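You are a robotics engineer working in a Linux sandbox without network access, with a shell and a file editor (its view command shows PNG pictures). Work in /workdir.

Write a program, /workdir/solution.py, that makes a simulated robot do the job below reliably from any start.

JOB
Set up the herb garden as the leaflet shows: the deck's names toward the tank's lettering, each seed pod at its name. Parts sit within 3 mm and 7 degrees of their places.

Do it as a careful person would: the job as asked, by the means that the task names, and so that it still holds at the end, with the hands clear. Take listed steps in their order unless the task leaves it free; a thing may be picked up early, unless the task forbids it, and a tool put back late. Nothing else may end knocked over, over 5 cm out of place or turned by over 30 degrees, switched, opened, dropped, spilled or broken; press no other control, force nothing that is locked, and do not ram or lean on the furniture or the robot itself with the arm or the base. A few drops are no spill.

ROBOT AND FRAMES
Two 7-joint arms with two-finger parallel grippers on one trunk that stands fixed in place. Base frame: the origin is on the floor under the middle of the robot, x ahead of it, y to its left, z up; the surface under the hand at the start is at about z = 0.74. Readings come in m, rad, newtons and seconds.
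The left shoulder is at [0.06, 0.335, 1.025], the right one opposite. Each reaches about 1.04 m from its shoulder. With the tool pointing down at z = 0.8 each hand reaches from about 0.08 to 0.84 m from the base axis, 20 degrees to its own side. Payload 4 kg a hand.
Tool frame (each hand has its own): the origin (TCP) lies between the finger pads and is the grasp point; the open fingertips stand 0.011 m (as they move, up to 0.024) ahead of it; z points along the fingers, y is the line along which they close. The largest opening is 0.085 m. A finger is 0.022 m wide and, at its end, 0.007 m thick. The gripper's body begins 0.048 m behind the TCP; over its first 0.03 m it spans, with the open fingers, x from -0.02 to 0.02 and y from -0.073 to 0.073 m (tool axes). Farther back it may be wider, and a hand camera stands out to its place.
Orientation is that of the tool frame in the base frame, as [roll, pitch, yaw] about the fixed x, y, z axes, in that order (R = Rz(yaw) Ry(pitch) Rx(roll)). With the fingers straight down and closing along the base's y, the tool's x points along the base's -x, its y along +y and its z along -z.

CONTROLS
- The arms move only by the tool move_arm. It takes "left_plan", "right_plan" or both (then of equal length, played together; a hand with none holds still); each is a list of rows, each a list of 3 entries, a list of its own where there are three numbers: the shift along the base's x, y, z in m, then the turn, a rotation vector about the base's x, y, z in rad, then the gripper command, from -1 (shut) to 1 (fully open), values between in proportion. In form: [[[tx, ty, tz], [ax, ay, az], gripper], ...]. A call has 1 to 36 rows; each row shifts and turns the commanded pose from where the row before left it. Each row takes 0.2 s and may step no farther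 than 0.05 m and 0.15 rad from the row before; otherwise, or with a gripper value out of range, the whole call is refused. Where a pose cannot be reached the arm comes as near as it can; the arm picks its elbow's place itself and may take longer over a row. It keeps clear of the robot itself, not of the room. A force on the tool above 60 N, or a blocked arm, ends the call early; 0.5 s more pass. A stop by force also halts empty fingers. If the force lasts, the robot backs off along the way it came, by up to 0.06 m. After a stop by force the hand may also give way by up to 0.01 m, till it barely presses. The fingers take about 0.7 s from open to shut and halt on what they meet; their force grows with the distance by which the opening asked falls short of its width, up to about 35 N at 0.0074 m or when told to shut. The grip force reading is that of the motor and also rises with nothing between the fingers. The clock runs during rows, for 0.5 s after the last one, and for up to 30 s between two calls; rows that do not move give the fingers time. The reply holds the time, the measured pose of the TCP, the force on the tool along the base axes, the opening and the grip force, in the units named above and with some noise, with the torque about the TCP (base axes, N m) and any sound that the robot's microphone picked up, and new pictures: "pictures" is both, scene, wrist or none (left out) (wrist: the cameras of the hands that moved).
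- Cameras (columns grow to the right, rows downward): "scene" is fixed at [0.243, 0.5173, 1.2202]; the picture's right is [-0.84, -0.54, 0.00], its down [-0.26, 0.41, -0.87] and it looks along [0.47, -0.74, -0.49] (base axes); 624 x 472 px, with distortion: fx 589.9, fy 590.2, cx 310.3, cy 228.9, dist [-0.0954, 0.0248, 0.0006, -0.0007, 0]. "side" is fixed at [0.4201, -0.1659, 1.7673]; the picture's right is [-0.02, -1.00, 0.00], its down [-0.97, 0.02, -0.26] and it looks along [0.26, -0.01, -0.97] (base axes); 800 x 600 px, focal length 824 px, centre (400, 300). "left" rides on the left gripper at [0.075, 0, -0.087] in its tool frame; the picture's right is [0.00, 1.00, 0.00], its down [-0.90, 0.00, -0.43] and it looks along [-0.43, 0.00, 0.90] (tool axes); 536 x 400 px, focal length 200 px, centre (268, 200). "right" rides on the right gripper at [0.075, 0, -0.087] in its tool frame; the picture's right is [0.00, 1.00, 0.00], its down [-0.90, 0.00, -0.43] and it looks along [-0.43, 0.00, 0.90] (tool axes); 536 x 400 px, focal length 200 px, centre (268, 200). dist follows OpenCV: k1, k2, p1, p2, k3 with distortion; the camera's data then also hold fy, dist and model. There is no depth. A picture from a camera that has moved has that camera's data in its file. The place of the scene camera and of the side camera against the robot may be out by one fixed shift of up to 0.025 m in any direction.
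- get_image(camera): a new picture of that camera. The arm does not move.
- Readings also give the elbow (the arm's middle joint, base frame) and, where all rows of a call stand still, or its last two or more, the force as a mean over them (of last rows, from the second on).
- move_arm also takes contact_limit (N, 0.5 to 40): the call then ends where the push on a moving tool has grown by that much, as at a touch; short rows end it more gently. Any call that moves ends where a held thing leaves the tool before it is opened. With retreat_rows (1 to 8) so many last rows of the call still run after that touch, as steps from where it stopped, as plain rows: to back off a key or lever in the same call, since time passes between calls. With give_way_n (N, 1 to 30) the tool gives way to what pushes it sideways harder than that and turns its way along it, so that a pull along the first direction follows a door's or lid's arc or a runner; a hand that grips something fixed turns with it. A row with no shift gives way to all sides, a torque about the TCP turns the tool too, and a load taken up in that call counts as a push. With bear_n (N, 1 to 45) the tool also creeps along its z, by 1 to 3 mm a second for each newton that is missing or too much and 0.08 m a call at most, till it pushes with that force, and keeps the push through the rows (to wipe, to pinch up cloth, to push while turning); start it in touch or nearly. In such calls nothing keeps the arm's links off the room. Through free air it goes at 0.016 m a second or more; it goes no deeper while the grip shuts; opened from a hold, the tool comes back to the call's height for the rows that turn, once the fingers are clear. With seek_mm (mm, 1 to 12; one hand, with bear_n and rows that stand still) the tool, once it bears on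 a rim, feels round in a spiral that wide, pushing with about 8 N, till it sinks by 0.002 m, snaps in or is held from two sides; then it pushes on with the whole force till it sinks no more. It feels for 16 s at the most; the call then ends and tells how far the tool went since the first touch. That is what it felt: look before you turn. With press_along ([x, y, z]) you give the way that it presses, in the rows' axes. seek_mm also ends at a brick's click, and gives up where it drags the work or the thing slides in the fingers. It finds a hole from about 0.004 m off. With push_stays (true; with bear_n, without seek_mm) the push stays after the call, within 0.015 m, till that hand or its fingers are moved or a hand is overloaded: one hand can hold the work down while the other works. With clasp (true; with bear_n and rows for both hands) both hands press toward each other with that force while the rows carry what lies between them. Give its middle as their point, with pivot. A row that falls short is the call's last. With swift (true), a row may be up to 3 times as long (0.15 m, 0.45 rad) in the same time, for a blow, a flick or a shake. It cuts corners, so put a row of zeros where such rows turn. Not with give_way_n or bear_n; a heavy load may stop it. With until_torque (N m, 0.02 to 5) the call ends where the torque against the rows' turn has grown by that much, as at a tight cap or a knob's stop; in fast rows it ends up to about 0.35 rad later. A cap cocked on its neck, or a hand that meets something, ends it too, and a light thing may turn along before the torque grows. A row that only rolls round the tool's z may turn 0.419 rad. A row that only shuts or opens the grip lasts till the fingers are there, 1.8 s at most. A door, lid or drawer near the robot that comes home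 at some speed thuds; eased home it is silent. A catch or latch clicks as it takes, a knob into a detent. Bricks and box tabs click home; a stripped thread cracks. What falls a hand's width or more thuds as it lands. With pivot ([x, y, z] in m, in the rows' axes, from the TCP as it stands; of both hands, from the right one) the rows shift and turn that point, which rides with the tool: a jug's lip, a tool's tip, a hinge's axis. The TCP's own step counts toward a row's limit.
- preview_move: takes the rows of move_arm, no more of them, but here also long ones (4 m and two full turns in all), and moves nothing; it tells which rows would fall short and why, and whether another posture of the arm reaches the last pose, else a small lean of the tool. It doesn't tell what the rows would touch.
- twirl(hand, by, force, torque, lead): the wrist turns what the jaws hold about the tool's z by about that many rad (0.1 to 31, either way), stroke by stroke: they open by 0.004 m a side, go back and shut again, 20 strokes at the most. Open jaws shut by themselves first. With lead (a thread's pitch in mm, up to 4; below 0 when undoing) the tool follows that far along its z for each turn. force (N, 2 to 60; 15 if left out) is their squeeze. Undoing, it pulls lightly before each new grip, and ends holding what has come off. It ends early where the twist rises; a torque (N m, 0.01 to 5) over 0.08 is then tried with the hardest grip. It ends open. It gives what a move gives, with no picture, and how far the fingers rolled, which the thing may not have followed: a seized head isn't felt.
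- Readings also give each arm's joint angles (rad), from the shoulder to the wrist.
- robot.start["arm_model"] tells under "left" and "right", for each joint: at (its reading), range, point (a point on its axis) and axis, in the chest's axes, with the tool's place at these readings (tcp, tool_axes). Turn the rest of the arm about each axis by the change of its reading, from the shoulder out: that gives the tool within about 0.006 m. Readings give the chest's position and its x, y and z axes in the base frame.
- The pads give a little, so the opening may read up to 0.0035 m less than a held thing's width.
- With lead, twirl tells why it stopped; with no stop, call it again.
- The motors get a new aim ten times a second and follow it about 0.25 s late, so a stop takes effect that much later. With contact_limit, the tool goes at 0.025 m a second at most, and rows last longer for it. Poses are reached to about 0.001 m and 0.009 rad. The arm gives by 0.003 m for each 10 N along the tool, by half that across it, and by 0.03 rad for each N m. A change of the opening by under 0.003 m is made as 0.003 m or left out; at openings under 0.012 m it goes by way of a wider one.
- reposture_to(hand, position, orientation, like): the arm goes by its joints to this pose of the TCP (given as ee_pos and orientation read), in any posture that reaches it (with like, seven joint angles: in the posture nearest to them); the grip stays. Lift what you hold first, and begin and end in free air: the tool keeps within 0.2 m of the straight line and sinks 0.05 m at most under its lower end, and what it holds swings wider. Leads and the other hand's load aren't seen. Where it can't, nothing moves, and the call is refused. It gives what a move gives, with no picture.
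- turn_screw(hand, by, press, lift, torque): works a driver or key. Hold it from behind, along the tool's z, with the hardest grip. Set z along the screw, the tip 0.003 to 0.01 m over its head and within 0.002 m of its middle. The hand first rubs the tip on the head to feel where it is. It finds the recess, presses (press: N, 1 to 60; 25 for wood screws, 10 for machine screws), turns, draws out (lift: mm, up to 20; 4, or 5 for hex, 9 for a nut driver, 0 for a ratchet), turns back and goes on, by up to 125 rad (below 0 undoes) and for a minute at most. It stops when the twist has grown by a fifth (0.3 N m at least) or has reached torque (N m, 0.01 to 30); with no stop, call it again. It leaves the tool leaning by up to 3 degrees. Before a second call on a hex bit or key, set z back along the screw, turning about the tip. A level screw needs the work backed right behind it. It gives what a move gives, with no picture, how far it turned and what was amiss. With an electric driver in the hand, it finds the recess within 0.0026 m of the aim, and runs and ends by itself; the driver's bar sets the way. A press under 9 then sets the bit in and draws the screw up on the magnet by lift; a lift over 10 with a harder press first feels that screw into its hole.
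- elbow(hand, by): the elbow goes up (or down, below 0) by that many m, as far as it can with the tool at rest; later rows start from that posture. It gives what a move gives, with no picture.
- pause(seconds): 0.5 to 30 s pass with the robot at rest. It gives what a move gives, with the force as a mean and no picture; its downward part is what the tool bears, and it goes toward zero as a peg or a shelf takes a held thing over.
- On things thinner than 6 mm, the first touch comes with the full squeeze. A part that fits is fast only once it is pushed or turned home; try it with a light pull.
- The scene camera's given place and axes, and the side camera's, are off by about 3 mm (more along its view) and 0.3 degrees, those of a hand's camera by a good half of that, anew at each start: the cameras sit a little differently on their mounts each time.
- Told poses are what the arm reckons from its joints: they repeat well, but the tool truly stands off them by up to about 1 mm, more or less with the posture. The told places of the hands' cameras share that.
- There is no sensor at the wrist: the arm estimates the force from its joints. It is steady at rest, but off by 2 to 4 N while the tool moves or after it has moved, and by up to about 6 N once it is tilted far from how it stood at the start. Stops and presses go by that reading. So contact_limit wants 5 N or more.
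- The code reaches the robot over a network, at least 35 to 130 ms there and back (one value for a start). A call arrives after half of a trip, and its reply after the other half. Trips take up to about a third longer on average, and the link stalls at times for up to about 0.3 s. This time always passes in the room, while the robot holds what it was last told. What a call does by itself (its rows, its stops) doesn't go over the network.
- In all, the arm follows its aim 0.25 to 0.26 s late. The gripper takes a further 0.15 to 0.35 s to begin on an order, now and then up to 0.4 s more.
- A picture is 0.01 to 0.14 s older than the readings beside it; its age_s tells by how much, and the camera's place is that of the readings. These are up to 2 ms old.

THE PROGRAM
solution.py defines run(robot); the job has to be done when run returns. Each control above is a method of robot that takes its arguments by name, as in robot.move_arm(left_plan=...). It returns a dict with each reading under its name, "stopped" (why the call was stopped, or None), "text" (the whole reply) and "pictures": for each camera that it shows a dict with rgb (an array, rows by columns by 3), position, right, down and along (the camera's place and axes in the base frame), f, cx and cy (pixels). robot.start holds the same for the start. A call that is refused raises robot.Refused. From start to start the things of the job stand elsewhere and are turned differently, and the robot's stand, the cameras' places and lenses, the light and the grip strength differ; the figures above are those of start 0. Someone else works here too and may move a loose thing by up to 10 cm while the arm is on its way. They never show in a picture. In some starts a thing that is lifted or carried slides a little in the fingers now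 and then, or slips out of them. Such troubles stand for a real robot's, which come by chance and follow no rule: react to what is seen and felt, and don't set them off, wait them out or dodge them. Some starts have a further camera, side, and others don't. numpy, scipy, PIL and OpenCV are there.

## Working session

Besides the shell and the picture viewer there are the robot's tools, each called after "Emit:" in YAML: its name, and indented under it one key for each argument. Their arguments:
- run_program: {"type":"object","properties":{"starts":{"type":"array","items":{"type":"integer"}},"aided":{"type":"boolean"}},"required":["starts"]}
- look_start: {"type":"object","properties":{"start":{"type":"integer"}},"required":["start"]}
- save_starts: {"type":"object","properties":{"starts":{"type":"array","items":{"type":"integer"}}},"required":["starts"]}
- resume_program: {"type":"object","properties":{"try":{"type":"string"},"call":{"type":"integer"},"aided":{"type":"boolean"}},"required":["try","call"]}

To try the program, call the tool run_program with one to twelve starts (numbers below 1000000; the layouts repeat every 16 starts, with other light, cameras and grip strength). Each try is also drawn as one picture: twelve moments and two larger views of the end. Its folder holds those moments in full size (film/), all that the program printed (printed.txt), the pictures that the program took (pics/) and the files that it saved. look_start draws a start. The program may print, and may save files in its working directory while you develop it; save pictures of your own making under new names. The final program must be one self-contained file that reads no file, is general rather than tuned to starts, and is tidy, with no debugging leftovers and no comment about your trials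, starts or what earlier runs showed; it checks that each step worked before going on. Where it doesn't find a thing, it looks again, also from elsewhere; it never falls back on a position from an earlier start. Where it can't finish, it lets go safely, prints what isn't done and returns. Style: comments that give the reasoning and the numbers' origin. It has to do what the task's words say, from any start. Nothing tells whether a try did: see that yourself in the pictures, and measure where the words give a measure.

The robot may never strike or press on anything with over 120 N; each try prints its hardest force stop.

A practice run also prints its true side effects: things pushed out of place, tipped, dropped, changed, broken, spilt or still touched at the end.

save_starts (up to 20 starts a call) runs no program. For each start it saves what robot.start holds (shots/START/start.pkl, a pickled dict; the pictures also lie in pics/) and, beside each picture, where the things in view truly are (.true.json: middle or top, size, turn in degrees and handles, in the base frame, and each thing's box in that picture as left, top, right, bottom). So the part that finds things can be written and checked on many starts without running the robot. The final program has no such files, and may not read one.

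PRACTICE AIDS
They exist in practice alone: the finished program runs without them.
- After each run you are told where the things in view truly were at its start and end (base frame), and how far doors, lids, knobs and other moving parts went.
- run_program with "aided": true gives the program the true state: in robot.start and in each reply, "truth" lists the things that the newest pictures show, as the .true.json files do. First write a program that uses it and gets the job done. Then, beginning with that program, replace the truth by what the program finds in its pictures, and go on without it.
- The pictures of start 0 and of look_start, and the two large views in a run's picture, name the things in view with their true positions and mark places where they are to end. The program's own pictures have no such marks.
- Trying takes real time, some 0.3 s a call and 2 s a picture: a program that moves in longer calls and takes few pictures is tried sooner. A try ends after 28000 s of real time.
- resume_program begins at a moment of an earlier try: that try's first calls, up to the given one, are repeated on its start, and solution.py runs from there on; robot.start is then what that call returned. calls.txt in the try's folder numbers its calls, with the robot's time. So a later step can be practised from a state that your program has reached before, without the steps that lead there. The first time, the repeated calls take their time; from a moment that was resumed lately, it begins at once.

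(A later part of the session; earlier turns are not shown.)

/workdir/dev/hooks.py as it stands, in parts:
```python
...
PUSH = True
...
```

Emit:
run_program:
  starts: [7,8]
  aided: true

```text
start 7: the program ran to its end; ended at 1007 s after 690 calls; force stops 0; side effects: none; picture: runs/012_start7/film.png
truly, at the start (base frame, m): garden tank middle [0.7, -0.185, 0.77], turned -91.0 degrees; water pump middle [0.504, 0.059, 0.763], turned -79.0 degrees; planting deck middle [0.529, -0.169, 0.754], turned -80.0 degrees; grow basket middle [0.653, 0.041, 0.759], turned -103.0 degrees; basil pod middle [0.451, -0.383, 0.764], turned -98.0 degrees; grow dome middle [0.612, -0.363, 0.758], turned -83.0 degrees; grow basket middle [0.645, 0.144, 0.759], turned -80.0 degrees; dill pod middle [0.526, -0.343, 0.764], turned -100.0 degrees; grow dome middle [0.619, -0.443, 0.758], turned -76.0 degrees; grow basket middle [0.739, 0.058, 0.759], turned -81.0 degrees; chive pod middle [0.475, -0.339, 0.764], turned -91.0 degrees; grow dome middle [0.742, -0.368, 0.758], turned -97.0 degrees; grow basket middle [0.818, 0.076, 0.759], turned -62.0 degrees; thyme pod middle [0.541, -0.408, 0.764], turned -75.0 degrees; grow dome middle [0.752, -0.466, 0.758], turned -93.0 degrees; lamp post middle [0.578, 0.137, 0.747], turned -10.0 degrees
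truly, at the end (base frame, m): garden tank middle [0.7, -0.185, 0.77], turned -91.0 degrees; water pump middle [0.687, -0.185, 0.767], turned -91.0 degrees; planting deck middle [0.688, -0.186, 0.807], turned -91.0 degrees; grow basket middle [0.691, -0.283, 0.795], turned -118.0 degrees; basil pod middle [0.695, -0.088, 0.804], turned -72.0 degrees; grow dome middle [0.691, -0.283, 0.822], turned -70.0 degrees; grow basket middle [0.694, -0.227, 0.795], turned -61.0 degrees; dill pod middle [0.696, -0.146, 0.804], turned -71.0 degrees; grow dome middle [0.694, -0.228, 0.822], turned -67.0 degrees; grow basket middle [0.695, -0.146, 0.795], turned -37.0 degrees; chive pod middle [0.694, -0.227, 0.804], turned -71.0 degrees; grow dome middle [0.696, -0.146, 0.822], turned -113.0 degrees; grow basket middle [0.696, -0.088, 0.795], turned -92.0 degrees; thyme pod middle [0.691, -0.283, 0.804], turned -61.0 degrees; grow dome middle [0.696, -0.088, 0.822], turned -47.0 degrees; lamp post middle [0.755, -0.187, 0.845], turned -91.0 degrees
90.0/0 z 0.804>
 search dome m1.00 n19 seated <[-43.4 -21.9 -60.1] yaw -89.7/-70 tilt 90.0/0 z 0.804>
right hand would fall short: row 4 (row 4: joint 6 at its end (1 is at the shoulder); short by 0.013 m and 0.89 rad; another posture of the arm reaches the last pose)
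  (v128)  (v129) search dome m0.92 n20 seated <[-52.6  8.6 -60.1] yaw -94.3/-113 tilt 90.0/0 z 0.804>
 search dome m0.94 n31 seated <[ 0.1 -0.5 1.4] yaw 73.9/-70 tilt 1.1/0 z 0.804>
  (v130)  (v131)  (v132)  (v133)  (v134)  (v135)  (v136)  (v137) DOUBT basil m0.00 n31 <[ 1.1 -0.9 -0.1] yaw 74.0/-72 tilt 0.0/0 z 0.78>
 search basil m0.39 n21 seated <[-33.9 -13.4 -52.5] yaw 59.7/-72 tilt 90.0/0 z 0.78>
 search dome m0.97 n47 seated <[-0.1 0.8 0.4] yaw 73.9/-67 tilt 3.0/0 z 0.804>
  (v138)  (v139)  (v140)  (v141)  (v142)  (v143)  (v144)  (v145) search basil m0.27 n24 seated <[-33.9 -10.3 -48.5] yaw 59.5/-72 tilt 90.0/0 z 0.78>
The basil doesn't show well; it was felt to go home and is nowhere else.
Not in place: dome, dome
------------------------------------------------------------------------------------------------------------------------------------------------------------------------------------------------------------------------------------------------------------------------------------------------------------------------------------------------------------------------------------------------------------------------------------------------------------------------------------------------------------------------------------------------------------------------------------------------------------------------------------------------------------------------------------------------------------------------------------------------------------------------------------------------------------------------------------------------------------------------------------------------------------------------------------------------------------------------------------------------------------------------------------------------------------------------------------------------------------------------------------------------------------------------------------------------------------------------------------------------------------------------------------------------------------------------------------------------------------------------------------------------------------------------------------------------------------------------------------------------------------------------------------------------------------

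start 8: the program ran to its end; ended at 799 s after 602 calls; force stops 0; side effects: none; picture: runs/012_start8/film.png
truly, at the start (base frame, m): garden tank middle [0.713, -0.165, 0.77], turned -76.0 degrees; water pump middle [0.462, 0.039, 0.763], turned -95.0 degrees; planting deck middle [0.493, -0.175, 0.754], turned -91.0 degrees; grow basket middle [0.794, 0.024, 0.759], turned -86.0 degrees; basil pod middle [0.46, -0.429, 0.764], turned -94.0 degrees; grow dome middle [0.598, -0.364, 0.758], turned -50.0 degrees; grow basket middle [0.649, 0.06, 0.759], turned -112.0 degrees; dill pod middle [0.536, -0.354, 0.764], turned -74.0 degrees; grow dome middle [0.586, -0.456, 0.758], turned -87.0 degrees; grow basket middle [0.847, -0.024, 0.759], turned -88.0 degrees; chive pod middle [0.483, -0.351, 0.764], turned -96.0 degrees; grow dome middle [0.738, -0.369, 0.758], turned -83.0 degrees; grow basket middle [0.613, 0.168, 0.759], turned -114.0 degrees; thyme pod middle [0.651, -0.444, 0.764], turned -78.0 degrees; grow dome middle [0.757, -0.445, 0.758], turned -57.0 degrees; lamp post middle [0.52, 0.087, 0.747], turned 9.0 degrees
truly, at the end (base frame, m): garden tank middle [0.713, -0.165, 0.77], turned -76.0 degrees; water pump middle [0.701, -0.169, 0.767], turned -76.0 degrees; planting deck middle [0.7, -0.168, 0.807], turned -76.0 degrees; grow basket middle [0.681, -0.071, 0.795], turned -104.0 degrees; basil pod middle [0.681, -0.071, 0.804], turned -73.0 degrees; grow dome middle [0.727, -0.262, 0.822], turned -37.0 degrees; grow basket middle [0.728, -0.262, 0.795], turned -142.0 degrees; dill pod middle [0.696, -0.128, 0.804], turned -58.0 degrees; grow dome middle [0.716, -0.204, 0.822], turned -57.0 degrees; grow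 basket middle [0.696, -0.128, 0.795], turned -31.0 degrees; chive pod middle [0.715, -0.205, 0.804], turned -82.0 degrees; grow dome middle [0.697, -0.128, 0.822], turned -54.0 degrees; grow basket middle [0.715, -0.205, 0.795], turned -97.0 degrees; thyme pod middle [0.728, -0.262, 0.804], turned -65.0 degrees; grow dome middle [0.68, -0.071, 0.822], turned -29.0 degrees; lamp post middle [0.768, -0.152, 0.845], turned 104.0 degrees
-0. ][-0.  0. -0.1] <[-1.4 0.4 0.5] yaw -76.4/-76 tilt 0.0/0 z 0.793>
 refit tank m1.00 n46 [-0.3 -0.3 -0. ][ 0.  0. -0.2] <[-1.4 0.2 -0. ] yaw -76.8/-76 tilt 0.0/0 z 0.74>
  (v110) held post m0.93 n75 [-1.  0.1 2.6][-0. -0.6 -0. ] <[ 0.8 0.9 -1.4] yaw 103.3/103 tilt 0.6/180 z 0.807> was <[-0.9 0.4 -0.3] yaw 103.3/103 tilt 0.1/180 z 0.807>
 refit deck m0.89 n49 [ 0.4 -0.1 -0. ][-0.  0.  0.2] <[-1.4 -0.1 0.5] yaw -76.5/-76 tilt 0.0/0 z 0.793>
 refit tank m1.00 n28 [-0.1 -0.2 -0. ][-0.  0. -0.1] <[-1.2 -0.1 -0. ] yaw -76.7/-76 tilt 0.0/0 z 0.74>
 down 0 short 0 [ 0.4 0.7 -0.5][ 0.1 -0.1 -0. ] <[-1.4 -0.1 -0.1] yaw 103.3/103 tilt 0.1/180 z 0.765>
 PUSH [ 2.7  1. -18.3][-0. -2.  0.2] [-1.2  0.5 18.1] <[-1.9 -0.6 41.7] yaw 103.3/103 tilt 0.1/179 z 0.765>
  (v111) refit post m0.66 n79 [1.5 0.4 0. ][ 0.  0. -0.1] <[-0.1 0.3 -0. ] yaw 103.2/104 tilt 0.0/180 z 0.765>
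  (v112)  (v113)  (v114) search post m0.78 n172 seated <[-0.6 -0.2 -0.8] yaw -71.6/104 tilt 0.1/180 z 0.765>
Not in place: hood
------------------------------------------------------------------------------------------------------------------------------------------------------------------------------------------------------------------------------------------------------------------------------------------------------------------------------------------------------------------------------------------------------------------------------------------------------------------------------------------------------------------------------------------------------------------------------------------------------------------------------------------------------------------------------------------------------------------------------------------------------------------------------------------------------------------------------------------------------------------------------------------------------------------------------------------------------------------------------------------------------------------------------------------------------------------------------------------------------------------------------------------------------------------------------------------------------------------------------------------------------------------------------------------------------------------------------------------------------------------------------------------------------------------------------------------------------------------------------------------------------------------------------------------------------------
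```

```bash
cd /workdir && cat > lg.sh <<'E'
#!/bin/bash
# short log of a run: lg.sh RUN [regex]
grep -v '^-*$' runs/$1/printed.txt | grep -E "${2:-^==|DOUBT|SLIDE|SETBACK|^The|^Not|^Stop|search|down [1-9]|PUSH|short:|Error|left the|thud|mount|leaflet}" | sed 's/  */ /g; s/(v[0-9]*) (v[0-9]*) (v/(v/g' | cut -c1-${W:-150}
E
chmod +x lg.sh; ./lg.sh 012_start8 | grep -v "^== \(basket\|basil\|dill\|chive\|thyme\)"; ./lg.sh 012_start7 '^== dome|DOUBT|gap|down|refit dome|search|PUSH' | tail -n +40 | head -32
```

```text
 (v002) (v005) (v008) (v009) (v010)mount right [-0.4 0.9 -3.8 | 0.0 -0.1 0.2] 1.0 3 <[-0.8 0.2 0.5] yaw -91.5/-91 tilt 0.0/0 z 0.74>
 (v013)mount left [-0.3 1.0 1.1 | 0.1 -0.1 -0.1] 0.99 3 <[0.2 0.5 0.5] yaw -91.4/-91 tilt 0.0/0 z 0.74>
 search tank m0.96 n668 <[-0.1 -0.1 -0. ] yaw -76.4/-76 tilt 0.0/0 z 0.74>
 search pump m0.86 n224 <[-0.1 0.4 -0.5] yaw 84.0/-95 tilt 0.0/0 z 0.74>
 search basket m0.94 n216 <[-0.7 -0.2 0.1] yaw -0.0/-86 tilt 0.0/0 z 0.74>
 search basket m0.99 n216 <[ 0. -0. 0.1] yaw -0.0/-114 tilt 0.0/0 z 0.74>
 search basket m0.98 n216 <[0.4 0.5 0.1] yaw -0.0/-112 tilt 0.0/0 z 0.74>
 search basket m0.91 n216 <[-0.8 -0.1 0.1] yaw 0.0/-88 tilt 0.0/0 z 0.74>
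 search basil m0.91 n239 <[ 0. 0.9 -0.1] yaw 0.0/-94 tilt 0.0/0 z 0.74>
 search dill m0.92 n229 <[-0.3 0.4 -0.1] yaw 0.0/-74 tilt 0.0/0 z 0.74>
 search chive m0.97 n243 <[-0.7 0.8 -0.1] yaw 0.0/-96 tilt 0.0/0 z 0.74>
 search thyme m0.91 n241 <[ 0.1 0.3 -0.1] yaw 0.0/-78 tilt 0.0/0 z 0.74>
 search dome m1.00 n97 <[-0.4 0.8 0.5] yaw -0.0/-50 tilt 0.0/0 z 0.74>
 search dome m0.98 n108 <[0. 0.2 0.5] yaw -0.0/-83 tilt 0.0/0 z 0.74>
 search dome m1.00 n108 <[-0.7 0. 0.5] yaw 0.0/-87 tilt 0.0/0 z 0.74>
 search dome m0.96 n74 <[-0.2 0.5 0.5] yaw -0.0/-57 tilt 0.0/0 z 0.74>
 search post m1.00 n230 <[-0.1 0.4 -0. ] yaw -171.1/9 tilt 90.0/90 z 0.74>
 search hood m0.98 n1460 [679.3 -620.5 740.0 | -0.0 -0.0 160.4]
['basil', 'dill', 'chive', 'thyme'] leaflet 0.9865255705014944 [902.5 -104.2 744.5 | -29.0 -0.0 -88.1]
== pump right cost 1.0 az 354 lean 6 tw -64 st 0.532 -> az 14 lean 6 tw -16 st 0.633 56.1
 PUSH [ 2.7 0.7 -6.1][ 0.1 -0.9 -0.1] [-8.9 -0.2 27.7] <[-1.7 -0. 14.4] yaw -76.5/-76 tilt 0.1/0 z 0.744>
== deck right cost 0.1 az 359 lean -0 tw -37 st 0.468 -> az 14 lean -0 tw -16 st 0.672 130.2
The deck: the fingers met something.
 SETBACK <[-0.7 0.2 0.5] yaw -91.5/-91 tilt 0.0/0 z 0.74>
 (v023) search deck m0.99 n1173 <[-0.6 0.1 0.5] yaw -91.5/-91 tilt 0.0/0 z 0.74>
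== deck right cost 1.2 az 179 lean 0 tw 143 st 0.467 -> az 194 lean 0 tw 164 st 0.672 155.6
 PUSH [ 0.6 0.3 -2.9][ 0.1 -0.6 -0. ] [-8. -2.9 26.7] <[-2. -0.1 14.6] yaw -76.4/-76 tilt 0.2/0 z 0.793>
right hand would fall short: row 2, 3, 4 (row 2: joint 4 at its end (1 is at the shoulder); short by 0.026 m and 0.349 rad; another posture of the arm
right hand would fall short: row 2, 3, 4 (row 2: joint 4 at its end (1 is at the shoulder); short by 0.026 m and 0.349 rad; another posture of the arm
right hand would fall short: row 2, 3, 4 (row 2: joint 4 at its end (1 is at the shoulder); short by 0.026 m and 0.349 rad; another posture of the arm
right hand would fall short: row 2, 3 (row 2: joint 4 at its end (1 is at the shoulder); short by 0.025 m and 0.384 rad; another posture of the arm re
right hand would fall short: row 2, 3 (row 2: joint 4 at its end (1 is at the shoulder); short by 0.025 m and 0.384 rad; another posture of the arm re
right hand would fall short: row 2, 3 (row 2: joint 4 at its end (1 is at the shoulder); short by 0.025 m and 0.384 rad; another posture of the arm re
right hand would fall short: row 2, 3, 4 (row 2: joint 4 at its end (1 is at the shoulder); short by 0.026 m and 0.349 rad; another posture of the arm
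right hand would fall short: row 2, 3, 4 (row 2: joint 4 at its end (1 is at the shoulder); short by 0.026 m and 0.349 rad; another posture of the arm
right hand would fall short: row 2, 3 (row 2: joint 4 at its end (1 is at the shoulder); short by 0.025 m and 0.384 rad; another posture of the arm re
right hand would fall short: row 2, 3 (row 2: joint 4 at its end (1 is at the shoulder); short by 0.025 m and 0.384 rad; another posture of the arm re
right hand would fall short: row 2, 3 (row 2: joint 4 at its end (1 is at the shoulder); short by 0.025 m and 0.384 rad; another posture of the arm re
right hand would fall short: row 2, 3, 4 (row 2: joint 4 at its end (1 is at the shoulder); short by 0.026 m and 0.349 rad; another posture of the arm
right hand would fall short: row 2, 3 (row 2: joint 4 at its end (1 is at the shoulder); short by 0.025 m and 0.384 rad; another posture of the arm re
right hand would fall short: row 2, 3, 4 (row 2: joint 4 at its end (1 is at the shoulder); short by 0.026 m and 0.349 rad; another posture of the arm
right hand would fall short: row 2, 3 (row 2: joint 4 at its end (1 is at the shoulder); short by 0.025 m and 0.384 rad; another posture of the arm re
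right hand would fall short: row 2, 3 (row 2: joint 4 at its end (1 is at the shoulder); short by 0.025 m and 0.384 rad; another posture of the arm re
right hand would fall short: row 2, 3, 4 (row 2: joint 4 at its end (1 is at the shoulder); short by 0.026 m and 0.349 rad; another posture of the arm
right hand would fall short: row 2, 3 (row 2: joint 4 at its end (1 is at the shoulder); short by 0.025 m and 0.384 rad; another posture of the arm re
right hand would fall short: row 2, 3 (row 2: joint 4 at its end (1 is at the shoulder); short by 0.025 m and 0.384 rad; another posture of the arm re
right hand would fall short: row 2, 3, 4 (row 2: joint 4 at its end (1 is at the shoulder); short by 0.026 m and 0.349 rad; another posture of the arm
 (v050) held basket m0.69 n58 [-2. 0.3 0.2][-0. -2. -0.] <[-1.9 0.7 -0.1] yaw 165.2/-112 tilt 2.0/0 z 0.826> was SLIDE tool [-3.4 0.1 0.4] tilt 0.1/0
 (v051) held basket m0.81 n58 [-1.3 0.3 0. ][-0.1 -1.2 0. ] <[-1.5 2.1 0.4] yaw 133.4/-144 tilt 0.7/1 z 0.826> was SLIDE tool [-3.4 -0.1 0.9] tilt 0.6
 (v052) held basket m0.78 n58 [-1.7 0.3 0.2][-0.1 -1.7 -0. ] <[-1.1 1.6 -0.1] yaw 133.7/-144 tilt 1.6/0 z 0.81> was SLIDE tool [-3.1 0. 0.4] tilt 0.1/
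== dome right cost 0.9 az 45 lean 12 tw 39 st 0.672 -> az 74 lean 12 tw 36 st 0.646 541.3
The dome: the fingers met something.
 SETBACK <[-0.1 0.9 0.5] yaw 45.0/-57 tilt 0.0/0 z 0.74>
 (v081) search dome m1.00 n108 <[-0.4 1. 0.5] yaw 0.0/-57 tilt 0.0/0 z 0.74>
== dome right cost 0.8 az 120 lean -12 tw 114 st 0.669 -> az 149 lean -12 tw 110 st 0.650 573.9
== dome right cost 0.7 az 60 lean 6 tw 48 st 0.669 -> az 89 lean 6 tw 56 st 0.671 610.2
== dome right cost 0.6 az 75 lean 0 tw 73 st 0.544 -> az 104 lean -0 tw 77 st 0.680 649.5
== dome right cost 0.6 az 105 lean -6 tw 93 st 0.534 -> az 119 lean -6 tw 97 st 0.673 688.5
right hand would fall short: row 2, 3, 4, 5, 6, 7 (row 2: joint 6 at its end (1 is at the shoulder); short by 0.011 m and 0.122 rad; another posture o
right hand would fall short: row 3, 4, 5, 6 (row 3: joint 6 at its end (1 is at the shoulder); short by 0.086 m and 0.873 rad; another posture of the 
right hand would fall short: row 2, 3, 4, 5, 6, 7, 8 (row 2: joint 4, 6 at its end (1 is at the shoulder); short by 0.02 m and 0.227 rad; another post
== post right cost 5.4 az 99 lean 45 tw 47 st 0.526 -> az 194 lean -45 tw 164 st 0.504 730.6
 PUSH [ 2.7 1. -18.3][-0. -2. 0.2] [-1.2 0.5 18.1] <[-1.9 -0.6 41.7] yaw 103.3/103 tilt 0.1/179 z 0.765>
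 (v114) search post m0.78 n172 seated <[-0.6 -0.2 -0.8] yaw -71.6/104 tilt 0.1/180 z 0.765>
Not in place: hood
 down 0 short 4 [ 0.1 -0.1 4.3][-0.1 -0.2 0.4] <[-0.5 -1.3 -4.8] yaw 73.9/-61 tilt 0.1/0 z 0.784>
== dome right cost 0.8 az 360 lean 6 tw -4 st 0.676 -> az 44 lean 6 tw 8 st 0.664 551.0
 (v081) refit dome m1.00 n36 [-0.7 -0. -0. ][ 0. -0. 0.] <[ 0.3 -1.2 0.5] yaw 0.0/-93 tilt 0.0/0 z 0.74>
 (v082) refit dome m1.00 n36 [ 0.1 0. -0. ][ 0. -0. 0.] <[ 0.4 -1.1 0.5] yaw 0.0/-93 tilt 0.0/0 z 0.74>
 gap 0.0425 6.2
 down 0 short 0 [ 0.5 -0. -2.1][-0. -0.3 0.1] <[ 0.2 -0.5 -0.1] yaw 44.0/-47 tilt 0.1/0 z 0.804>
 (v086) refit dome m0.97 n36 [ 0.6 -0.8 -0. ][ 0. -0. 0.] <[ 0.9 -1.2 0.5] yaw 44.0/-47 tilt 0.0/0 z 0.804>
== dome right cost 1.0 az 300 lean 6 tw -72 st 0.669 -> az 284 lean 6 tw -108 st 0.678 591.9
 (v087) refit dome m1.00 n36 [-0.2 -0.3 -0. ][-0. -0. 0.] <[-0. -1.3 0.5] yaw -60.0/-97 tilt 0.0/0 z 0.74>
 (v088) refit dome m0.95 n36 [-0.1 0.1 -0. ][-0. -0. 0.] <[-0.1 -1.1 0.5] yaw -60.0/-97 tilt 0.0/0 z 0.74>
 gap 0.0428 5.3
 down 0 short 0 [ 0.3 0.7 -3.7][-0.4 0.2 -0.1] <[ 0.6 -2.4 -0.3] yaw -76.1/-113 tilt 0.0/0 z 0.804>
 (v092) refit dome m1.00 n36 [ 0.6 0.2 -0. ][-0. -0. -0.] <[ 0.1 -1.9 0.5] yaw -76.1/-113 tilt 0.0/0 z 0.804>
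== dome right cost 0.4 az 255 lean 0 tw -109 st 0.574 -> az 269 lean 0 tw -116 st 0.656 636.5
 (v093) refit dome m1.00 n36 [-0.3 -0.2 -0. ][-0. 0. -0.] <[-0.2 -1.9 0.5] yaw -105.0/-76 tilt 0.0/0 z 0.74>
 (v094) refit dome m0.92 n36 [ 0.1 0.7 -0. ][-0. 0. -0.] <[-0.2 -1.2 0.5] yaw -105.0/-76 tilt 0.0/0 z 0.74>
 gap 0.0428 4.0
 down 0 short 0 [ 0. 0.4 -4.3][ 0.1 -0.1 -0.1] <[-0.1 -1.1 -0.5] yaw -91.1/-67 tilt 0.1/0 z 0.804>
 (v098) refit dome m1.00 n36 [ 0.5 0.5 -0. ][ 0. -0. 0.] <[ 0.3 -1. 0.5] yaw -91.1/-67 tilt 0.0/0 z 0.804>
== dome right cost 0.4 az 255 lean 0 tw -117 st 0.558 -> az 269 lean 0 tw -111 st 0.647 680.3
 (v099) refit dome m1.00 n36 [ 0.2 -0.1 -0. ][-0. 0. -0.] <[ 1. -1.3 0.5] yaw -105.0/-83 tilt 0.0/0 z 0.74>
 (v102) search dome m1.00 n108 <[ 0.9 -1.5 0.5] yaw -0.0/-83 tilt 0.0/0 z 0.74>
== dome right cost 0.5 az 90 lean -0 tw 78 st 0.558 -> az 104 lean -0 tw 84 st 0.647 707.8
 (v103) refit dome m1.00 n36 [-0.2 -0.1 -0. ][ 0. 0. -0.] <[ 0.7 -1.6 0.5] yaw 90.0/-83 tilt 0.0/0 z 0.74>
 (v104) refit dome m1.00 n36 [ 0.1 -0.2 -0. ][-0. -0. 0.] <[ 0.7 -1.7 0.5] yaw 90.0/-83 tilt 0.0/0 z 0.74>
 gap 0.0428 6.0
 down 0 short 0 [ 0. 0. -0.3][-0. -0.1 -0.1] <[ 0.3 -1.5 0.1] yaw 103.9/-70 tilt 0.1/0 z 0.804>
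 (v108) refit dome m0.97 n36 [-0. 0.1 -0. ][ 0. -0. 0.] <[ 0.2 -1.1 0.5] yaw 103.9/-70 tilt 0.0/0 z 0.804>
 gap 0.022 39.9
 down 0 short 0 [-0. -0.1 3.9][ 0.1 -0.3 -0. ] <[ 0.1 0. -0.2] yaw 89.0/-91 tilt 0.1/0 z 0.765>
 PUSH [ 2.8 -1. -1.4][-0.3 -2. -0. ] [-4.8 1.2 26.9] <[-1. 1.4 42. ] yaw 89.4/-91 tilt 0.1/1 z 0.765>
 search post m0.94 n97 seated <[ 0.9 0.4 -2.2] yaw -92.8/-91 tilt 0.8/0 z 0.765>
```

```bash
cd /workdir && ls && wc -l src/* dev/* && cat build.sh && cat src/10_geometry.py src/20_parts.py
```

```text
build.sh
dev
lg.sh
mont.py
pics
runs
shots
solution.py
src
start0
tr.py
v
   215 src/10_geometry.py
   103 src/20_parts.py
   259 src/30_vision.py
   106 src/40_search.py
   117 src/50_arm.py
   144 src/60_plan.py
   169 src/65_bench.py
   290 src/70_job.py
    44 dev/aid.py
    92 dev/ba.py
    75 dev/ba2.py
    41 dev/base.py
    48 dev/base2.py
    43 dev/base3.py
    34 dev/col.py
    24 dev/e1.py
    33 dev/e2.py
    17 dev/e3.py
    23 dev/e4.py
    53 dev/hooks.py
    53 dev/lib.py
    24 dev/util.py
  2007 total
#!/bin/bash
# usage: build.sh final | build.sh dev [extra files]
cd /workdir
if [ "$1" = final ]; then cat src/[0-9]*.py | grep -v '#dev$' > solution.py
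else shift; cat src/[0-9]*.py dev/hooks.py "$@" > solution.py; fi
python -m pyflakes solution.py 2>/dev/null; python -c "import ast;ast.parse(open('solution.py').read())"; wc -l solution.py
from dataclasses import dataclass, field

import cv2
import numpy as np
from scipy.optimize import linear_sum_assignment
from scipy.spatial.transform import Rotation

MM = 0.001
DEG = np.pi / 180
X, Y, Z = np.eye(3)
TABLE_Z = 0.74      # given with the job


# ---------------------------------------------------------------- poses (4 x 4 matrices)

def shift(*xyz):
    pose = np.eye(4)
    pose[:3, 3] = np.hstack(xyz)
    return pose


def turn(rotvec):
    pose = np.eye(4)
    pose[:3, :3] = Rotation.from_rotvec(rotvec).as_matrix()
    return pose


def inverse(pose):
    return np.linalg.inv(pose)


def apply(pose, points):
    return np.asarray(points) @ pose[:3, :3].T + pose[:3, 3]


def unit(vectors):
    return vectors / (np.linalg.norm(vectors, axis=-1, keepdims=True) + 1e-12)


def dot(a, b):
    return (a * b).sum(-1)


def rotation_between(a, b):
    """The rotation vector, in the base's axes, that takes pose a to pose b."""
    return Rotation.from_matrix(b[:3, :3] @ a[:3, :3].T).as_rotvec()


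def angle_between(a, b):
    return np.linalg.norm(rotation_between(a, b))


def heading(vector):
    return np.arctan2(vector[1], vector[0])


def wrap(angle):
    return (angle + np.pi) % (2 * np.pi) - np.pi


def ramp(value, low, high):
    """0 at low, 1 at high (either may be the larger), straight between."""
    return np.clip((value - low) / (high - low), 0, 1)


def tool_pose(position, azimuth, lean):
    """The fingers point down, leaning toward the camera's side; that side lies at this azimuth."""
    return shift(position) @ turn(azimuth * Z) @ turn(-lean * Y) @ turn(np.pi * X)


def azimuth_of(tool):
    return heading(tool[:3, 1]) + np.pi / 2


def lifted(pose, height):
    return shift(height * Z) @ pose


# ---------------------------------------------------------------- shapes

@dataclass
class Edges:
    """Sample points on edges: place, tangent, normals of the two faces there, and the paint."""
    point: np.ndarray
    tangent: np.ndarray
    face: np.ndarray
    other: np.ndarray
    paint: str


def line_edges(start, end, face, other, paint, step=3 * MM):
    start, end = np.array(start, float), np.array(end, float)
    count = int(np.clip(np.linalg.norm(end - start) / step, 2, 40))
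    points = start + ((np.arange(count) + 0.5) / count)[:, None] * (end - start)
    return Edges(points, *(np.tile(v, (count, 1)) for v in (unit(end - start), face, other)), paint)


def circle_edges(centre, radius, face, outward, paint, count=36):
    angle = (np.arange(count) + 0.5) * 2 * np.pi / count
    radial = np.stack([np.cos(angle), np.sin(angle), 0 * angle], 1)
    return Edges(np.array(centre) + radius * radial, np.cross(Z, radial), np.tile(face, (count, 1)),
                 outward * radial, paint)


def join(edges):
    return Edges(*(np.vstack([getattr(e, name) for e in edges])
                   for name in ("point", "tangent", "face", "other")), edges[0].paint)


def patch(centre, size, paint, axes=(X, Y)):
    """The border of a painted rectangle (mm) that spans the two axes."""
    centre, one, two = np.array(centre) * MM, axes[0] * size[0] * MM / 2, axes[1] * size[1] * MM / 2
    return join([line_edges(centre + sign * a - b, centre + sign * a + b, np.cross(*axes), sign * unit(a), paint)
                 for a, b in ((one, two), (two, one)) for sign in (-1, 1)])


def disc(centre, diameter, paint, outward=1):
    """The border of a painted upward disc (mm); with outward -1, of a hole in the paint."""
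    return circle_edges(np.array(centre) * MM, diameter * MM / 2, Z, outward, paint)


def facing_away(edges, eye):
    """Of a convex solid's edges, those on its outline from this eye, with their outward directions."""
    sight = edges.point - eye
    keep = dot(edges.face, sight) * dot(edges.other, sight) < 0
    outward = unit(np.cross(edges.tangent[keep], sight[keep]))
    return edges.point[keep], outward * np.sign(dot(outward, (edges.face + edges.other)[keep]))[:, None]


class Box:
    """A block (mm), its edges rounded by fillet. With corner, its upright edges are too round to use."""

    def __init__(self, length, width, zs, paint=None, at=(0, 0), fillet=0, corner=0):
        self.centre = np.array([*at, np.mean(zs)]) * MM
        self.half = np.array([length, width, zs[1] - zs[0]]) * MM / 2
        self.paint, self.fillet = paint, fillet * MM
        core = self.half - self.fillet
        ends = core - corner * MM
        self.edges = join([line_edges(self.centre + core * (s * a + t * b) - ends * c,
                                      self.centre + core * (s * a + t * b) + ends * c, s * a, t * b, paint)
                           for a, b, c in ((Y, Z, X), (Z, X, Y), (X, Y, Z))[:2 if corner else 3]
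                           for s in (-1, 1) for t in (-1, 1)])

    def outline(self, eye):
        points, outward = facing_away(self.edges, eye)
        return points + self.fillet * outward, outward

    def span(self, eye, sight):
        sight = np.where(np.abs(sight) < 1e-9, 1e-9, sight)
        one, two = (self.centre - self.half - eye) / sight, (self.centre + self.half - eye) / sight
        return np.minimum(one, two).max(1), np.maximum(one, two).min(1)

    def entry(self, eye, sight):
        """For rays eye + t * sight: the t at which each enters the solid, inf where it misses."""
        near, far = self.span(eye, sight)
        return np.where((near < far) & (far > 0), near, np.inf)

    def overshoot(self, points):
        return np.abs(points - self.centre) - self.half

    def distance(self, points):
        """Signed distance from points to the surface."""
        over = self.overshoot(points)
        return np.linalg.norm(np.maximum(over, 0), axis=-1) + np.minimum(over.max(-1), 0)


class Lathe(Box):
    """A convex solid turned about z from (diameter, z) pairs in mm; as an obstacle, a cylinder."""

    def __init__(self, profile, paint=None):
        widest = max(diameter for diameter, _ in profile)
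        super().__init__(widest, widest, (profile[0][1], profile[-1][1]), paint)
        self.rings = np.array(profile) * [MM / 2, MM]
        self.slopes = unit(np.diff(self.rings, axis=0)[:, ::-1] * [1, -1])     # normals as (radial, z)
        normals = [(0, -1), *self.slopes, (0, 1)]
        rims = [circle_edges(z * Z, radius, Z, 1, paint) for radius, z in self.rings]
        for rim, below, above in zip(rims, normals, normals[1:]):
            rim.face, rim.other = (n[0] * rim.other + n[1] * Z for n in (below, above))
        self.edges = join(rims)

    def outline(self, eye):
        points, outward = facing_away(self.edges, eye)
        for low, high, (out, up) in zip(self.rings, self.rings[1:], self.slopes):
            cosine = (out * low[0] - up * (eye[2] - low[1])) / (out * np.hypot(*eye[:2]) + 1e-9)
            for side in (-1, 1) if abs(cosine) < 1 else ():
                angle = heading(eye) + side * np.arccos(cosine)
                radial = np.array([np.cos(angle), np.sin(angle), 0])
                limb = line_edges(low[0] * radial + low[1] * Z, high[0] * radial + high[1] * Z,
                                  out * radial + up * Z, Z, self.paint)
                points, outward = np.vstack([points, limb.point]), np.vstack([outward, limb.face])
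        return points, outward

    def span(self, eye, sight):
        near, far = super().span(eye, sight)
        a, b = dot(sight[:, :2], sight[:, :2]) + 1e-12, sight[:, :2] @ eye[:2]
        square = b * b - a * (eye[:2] @ eye[:2] - self.half[0] ** 2)
        root = np.sqrt(np.maximum(square, 0))
        return np.maximum(near, (-b - root) / a), np.where(square > 0, np.minimum(far, (-b + root) / a), -np.inf)

    def overshoot(self, points):
        return np.stack([np.linalg.norm(points[..., :2], axis=-1) - self.half[0],
                         np.abs(points[..., 2] - self.centre[2]) - self.half[2]], -1)


@dataclass
class Shape:
    paint: str                                      # of the body as a whole
    solids: list                                    # these hide things and are obstacles
    marks: list = field(default_factory=list)       # crisp borders, used where they face up
    hulls: list = field(default_factory=list)       # outlines of hollow bodies


    def __post_init__(self):
        signs = np.array([(x, y, z) for x in (-1, 1) for y in (-1, 1) for z in (-1, 1)])
        self.corners = np.vstack([solid.centre + signs * solid.half for solid in self.solids])

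# ---------------------------------------------------------------- the kit
# Sizes in mm, measured in close pictures of the parts. Each part's origin is the middle of its
# foot as it stands in the finished garden; x runs to the right as one reads the tank's lettering,
# y to the back, z up.

HERBS = {"basil": "green", "dill": "yellow", "chive": "purple", "thyme": "orange"}
HOLES = [(x, 6) for x in (-98, -40, 40, 98)]
BARS = [(x, -24) for x, _ in HOLES]     # a bar in the herb's colour goes with each name on the deck
SOCKET = (0, 69.2)
PLATE = 11      # the deck's top face
SIDES = (-1, 1)

SHAPES = {
    "tank": Shape("white", [Box(270, 110, (0, 4)), Box(32, 24, (0, 60), "white", SOCKET),
                   *(Box(270, 3, (0, 60), None, (0, side * 53.5)) for side in SIDES),
                   *(Box(3, 110, (0, 60), None, (side * 133.5, 0)) for side in SIDES),
                   *(Box(46.8, 2.4, (4, 11.5), "darker", (0, side * 17.2)) for side in SIDES),
                   *(Box(2.4, 36.8, (4, 11.5), "darker", (side * 22.2, 0)) for side in SIDES)],
                  [patch((*SOCKET, 58.5), (22, 14), "darker")], [Box(270, 110, (0, 60), "white", corner=7)]),
    "pump": Shape("black", [Box(39.7, 30, (0, 34), "black", fillet=4), Lathe([(12, 34), (12, 45)], "blue")]),
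    "deck": Shape("slate", [Box(270, 110, (7, PLATE), "slate"), Box(262, 102, (0, 7)), Box(12, 40, (PLATE, 29))],
                  [join([patch((*bar, PLATE), (46.5, 8.5), "vivid") for bar in BARS]),
                   join([disc((*hole, PLATE), 31.2, "slate", -1) for hole in HOLES])]),
    "basket": Shape("white", [Lathe([(37.4, 28), (37.4, 38.2)]), Lathe([(25.5, 0), (29, 4), (29, 28)])],
                    [disc((0, 0, 38.2), 37.4, "paler"), disc((0, 0, 38.2), 24, "darker")]),
    **{herb: Shape(colour, [Lathe([(23, 29.7), (23, 47.8)], colour), Lathe([(18.3, 0), (20.8, 3), (20.8, 29.7)], "darker")])
       for herb, colour in HERBS.items()},
    "dome": Shape("glass", [Lathe([(44, 0), (44, 28)]), Lathe([(16, 28), (16, 37)])], [disc((0, 0, 28), 44, "paler")]),
    "post": Shape("metal", [Box(22, 14, (0, 160))],      # its sides mirror the table, so the upper face is used
                  [patch((0, 7 * side, 80), (160, 21.5), "metal", (Z, side * X)) for side in SIDES]
                  + [patch((11 * side, 0, 80), (13.5, 160), "metal", (side * Y, Z)) for side in SIDES]),
    "hood": Shape("white", [Box(200.7, 54.3, (0, 16), "white", (0, -63), fillet=5), Box(24, 26, (0, 15), "white", (0, -24)),
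                   Box(32, 23.7, (0, 27.5), "white")],
                  [join([patch((10 * k, -63, 16), (2.6, 30), "darker") for k in range(-7, 8)])]),
    "leaflet": Shape("white", [Box(420, 2, (0, 50)), Box(420, 2, (50, 297))]),     # A3; only an obstacle
}
KIT = {"tank": 1, "deck": 1, "hood": 1, "post": 1, "pump": 1, "basket": 4, "dome": 4, **dict.fromkeys(HERBS, 1)}
ROUND = ("basket", "dome", *HERBS)


def symmetries(kind):
    """The turns that leave a part looking the same; a round one is taken in steps of 15 degrees."""
    count = 24 if kind in ROUND else 2 if kind in ("pump", "post") else 1
    turns = [turn(2 * np.pi * k / count * Z) for k in range(count)]
    end_over_end = shift(2 * SHAPES[kind].solids[0].centre) @ turn(np.pi * X)
    return turns + [end_over_end @ one for one in turns if kind == "post"]


def nearest_like(kind, target, pose):
    """Of the poses that look the same as the target, the one nearest to the given pose."""
    if kind in ROUND:
        return target @ turn(heading(target[:3, :3].T @ pose[:3, 0]) * Z)
    return min((target @ one for one in symmetries(kind)), key=lambda twin: angle_between(twin, pose))


@dataclass(eq=False)
class Part:
    kind: str
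    pose: np.ndarray

    @property
    def shape(self):
        return SHAPES[self.kind]

    @property
    def middle(self):
        return apply(self.pose, self.shape.corners).mean(0)

    @property
    def top(self):
        return apply(self.pose, self.shape.corners)[:, 2].max()

    @property
    def bottom(self):
        return min(apply(self.pose, solid.edges.point)[:, 2].min() - solid.fillet for solid in self.shape.solids)


# ---------------------------------------------------------------- the gripper
# A two-finger linkage gripper. The outer figures are those given with the job; the links were
# matched to the hand cameras' pictures.

OPEN = 0.085


def tip_reach(gap):
    """How far the fingertips stand ahead of the TCP: they swing on a 57.5 mm link."""
    return np.sqrt(0.0575 ** 2 - (gap / 2 - 0.0057) ** 2) - 0.033


def gripper_blocks(gap):
    """The gripper as convex blocks in the tool frame, each a list of its corners."""
    y, tip = gap / 2 / MM, tip_reach(gap) / MM
    # Each block is an outline in (y, z), mm, drawn out to a half width along x.
    halves = [(11, [(y, tip), (y + 7, tip), (y + 12, tip - 38), (y, tip - 38)]),
              (19.5, [(y + 2, tip - 41), (y + 8, tip - 38), (y + 14, tip - 44), (20, -81), (7, -75)]),
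              (13.5, [(y + 7, tip - 39), (y + 29, tip - 46), (y + 32, tip - 52), (y + 7, tip - 52)]),
              (13.5, [(y + 32, tip - 50), (y + 20, tip - 50), (25, -85), (57 + 0.27 * y, -68 - 0.5 * y)]),
              (30, [(0, -61), (17, -61), (38, -90), (0, -90)]),
              (38, [(0, -80), (22, -80), (38, -142), (0, -142)])]
    return [np.array([(sx * width, side * py, pz) for sx in (-1, 1) for py, pz in outline]) * MM
            for width, outline in halves for side in SIDES]
```

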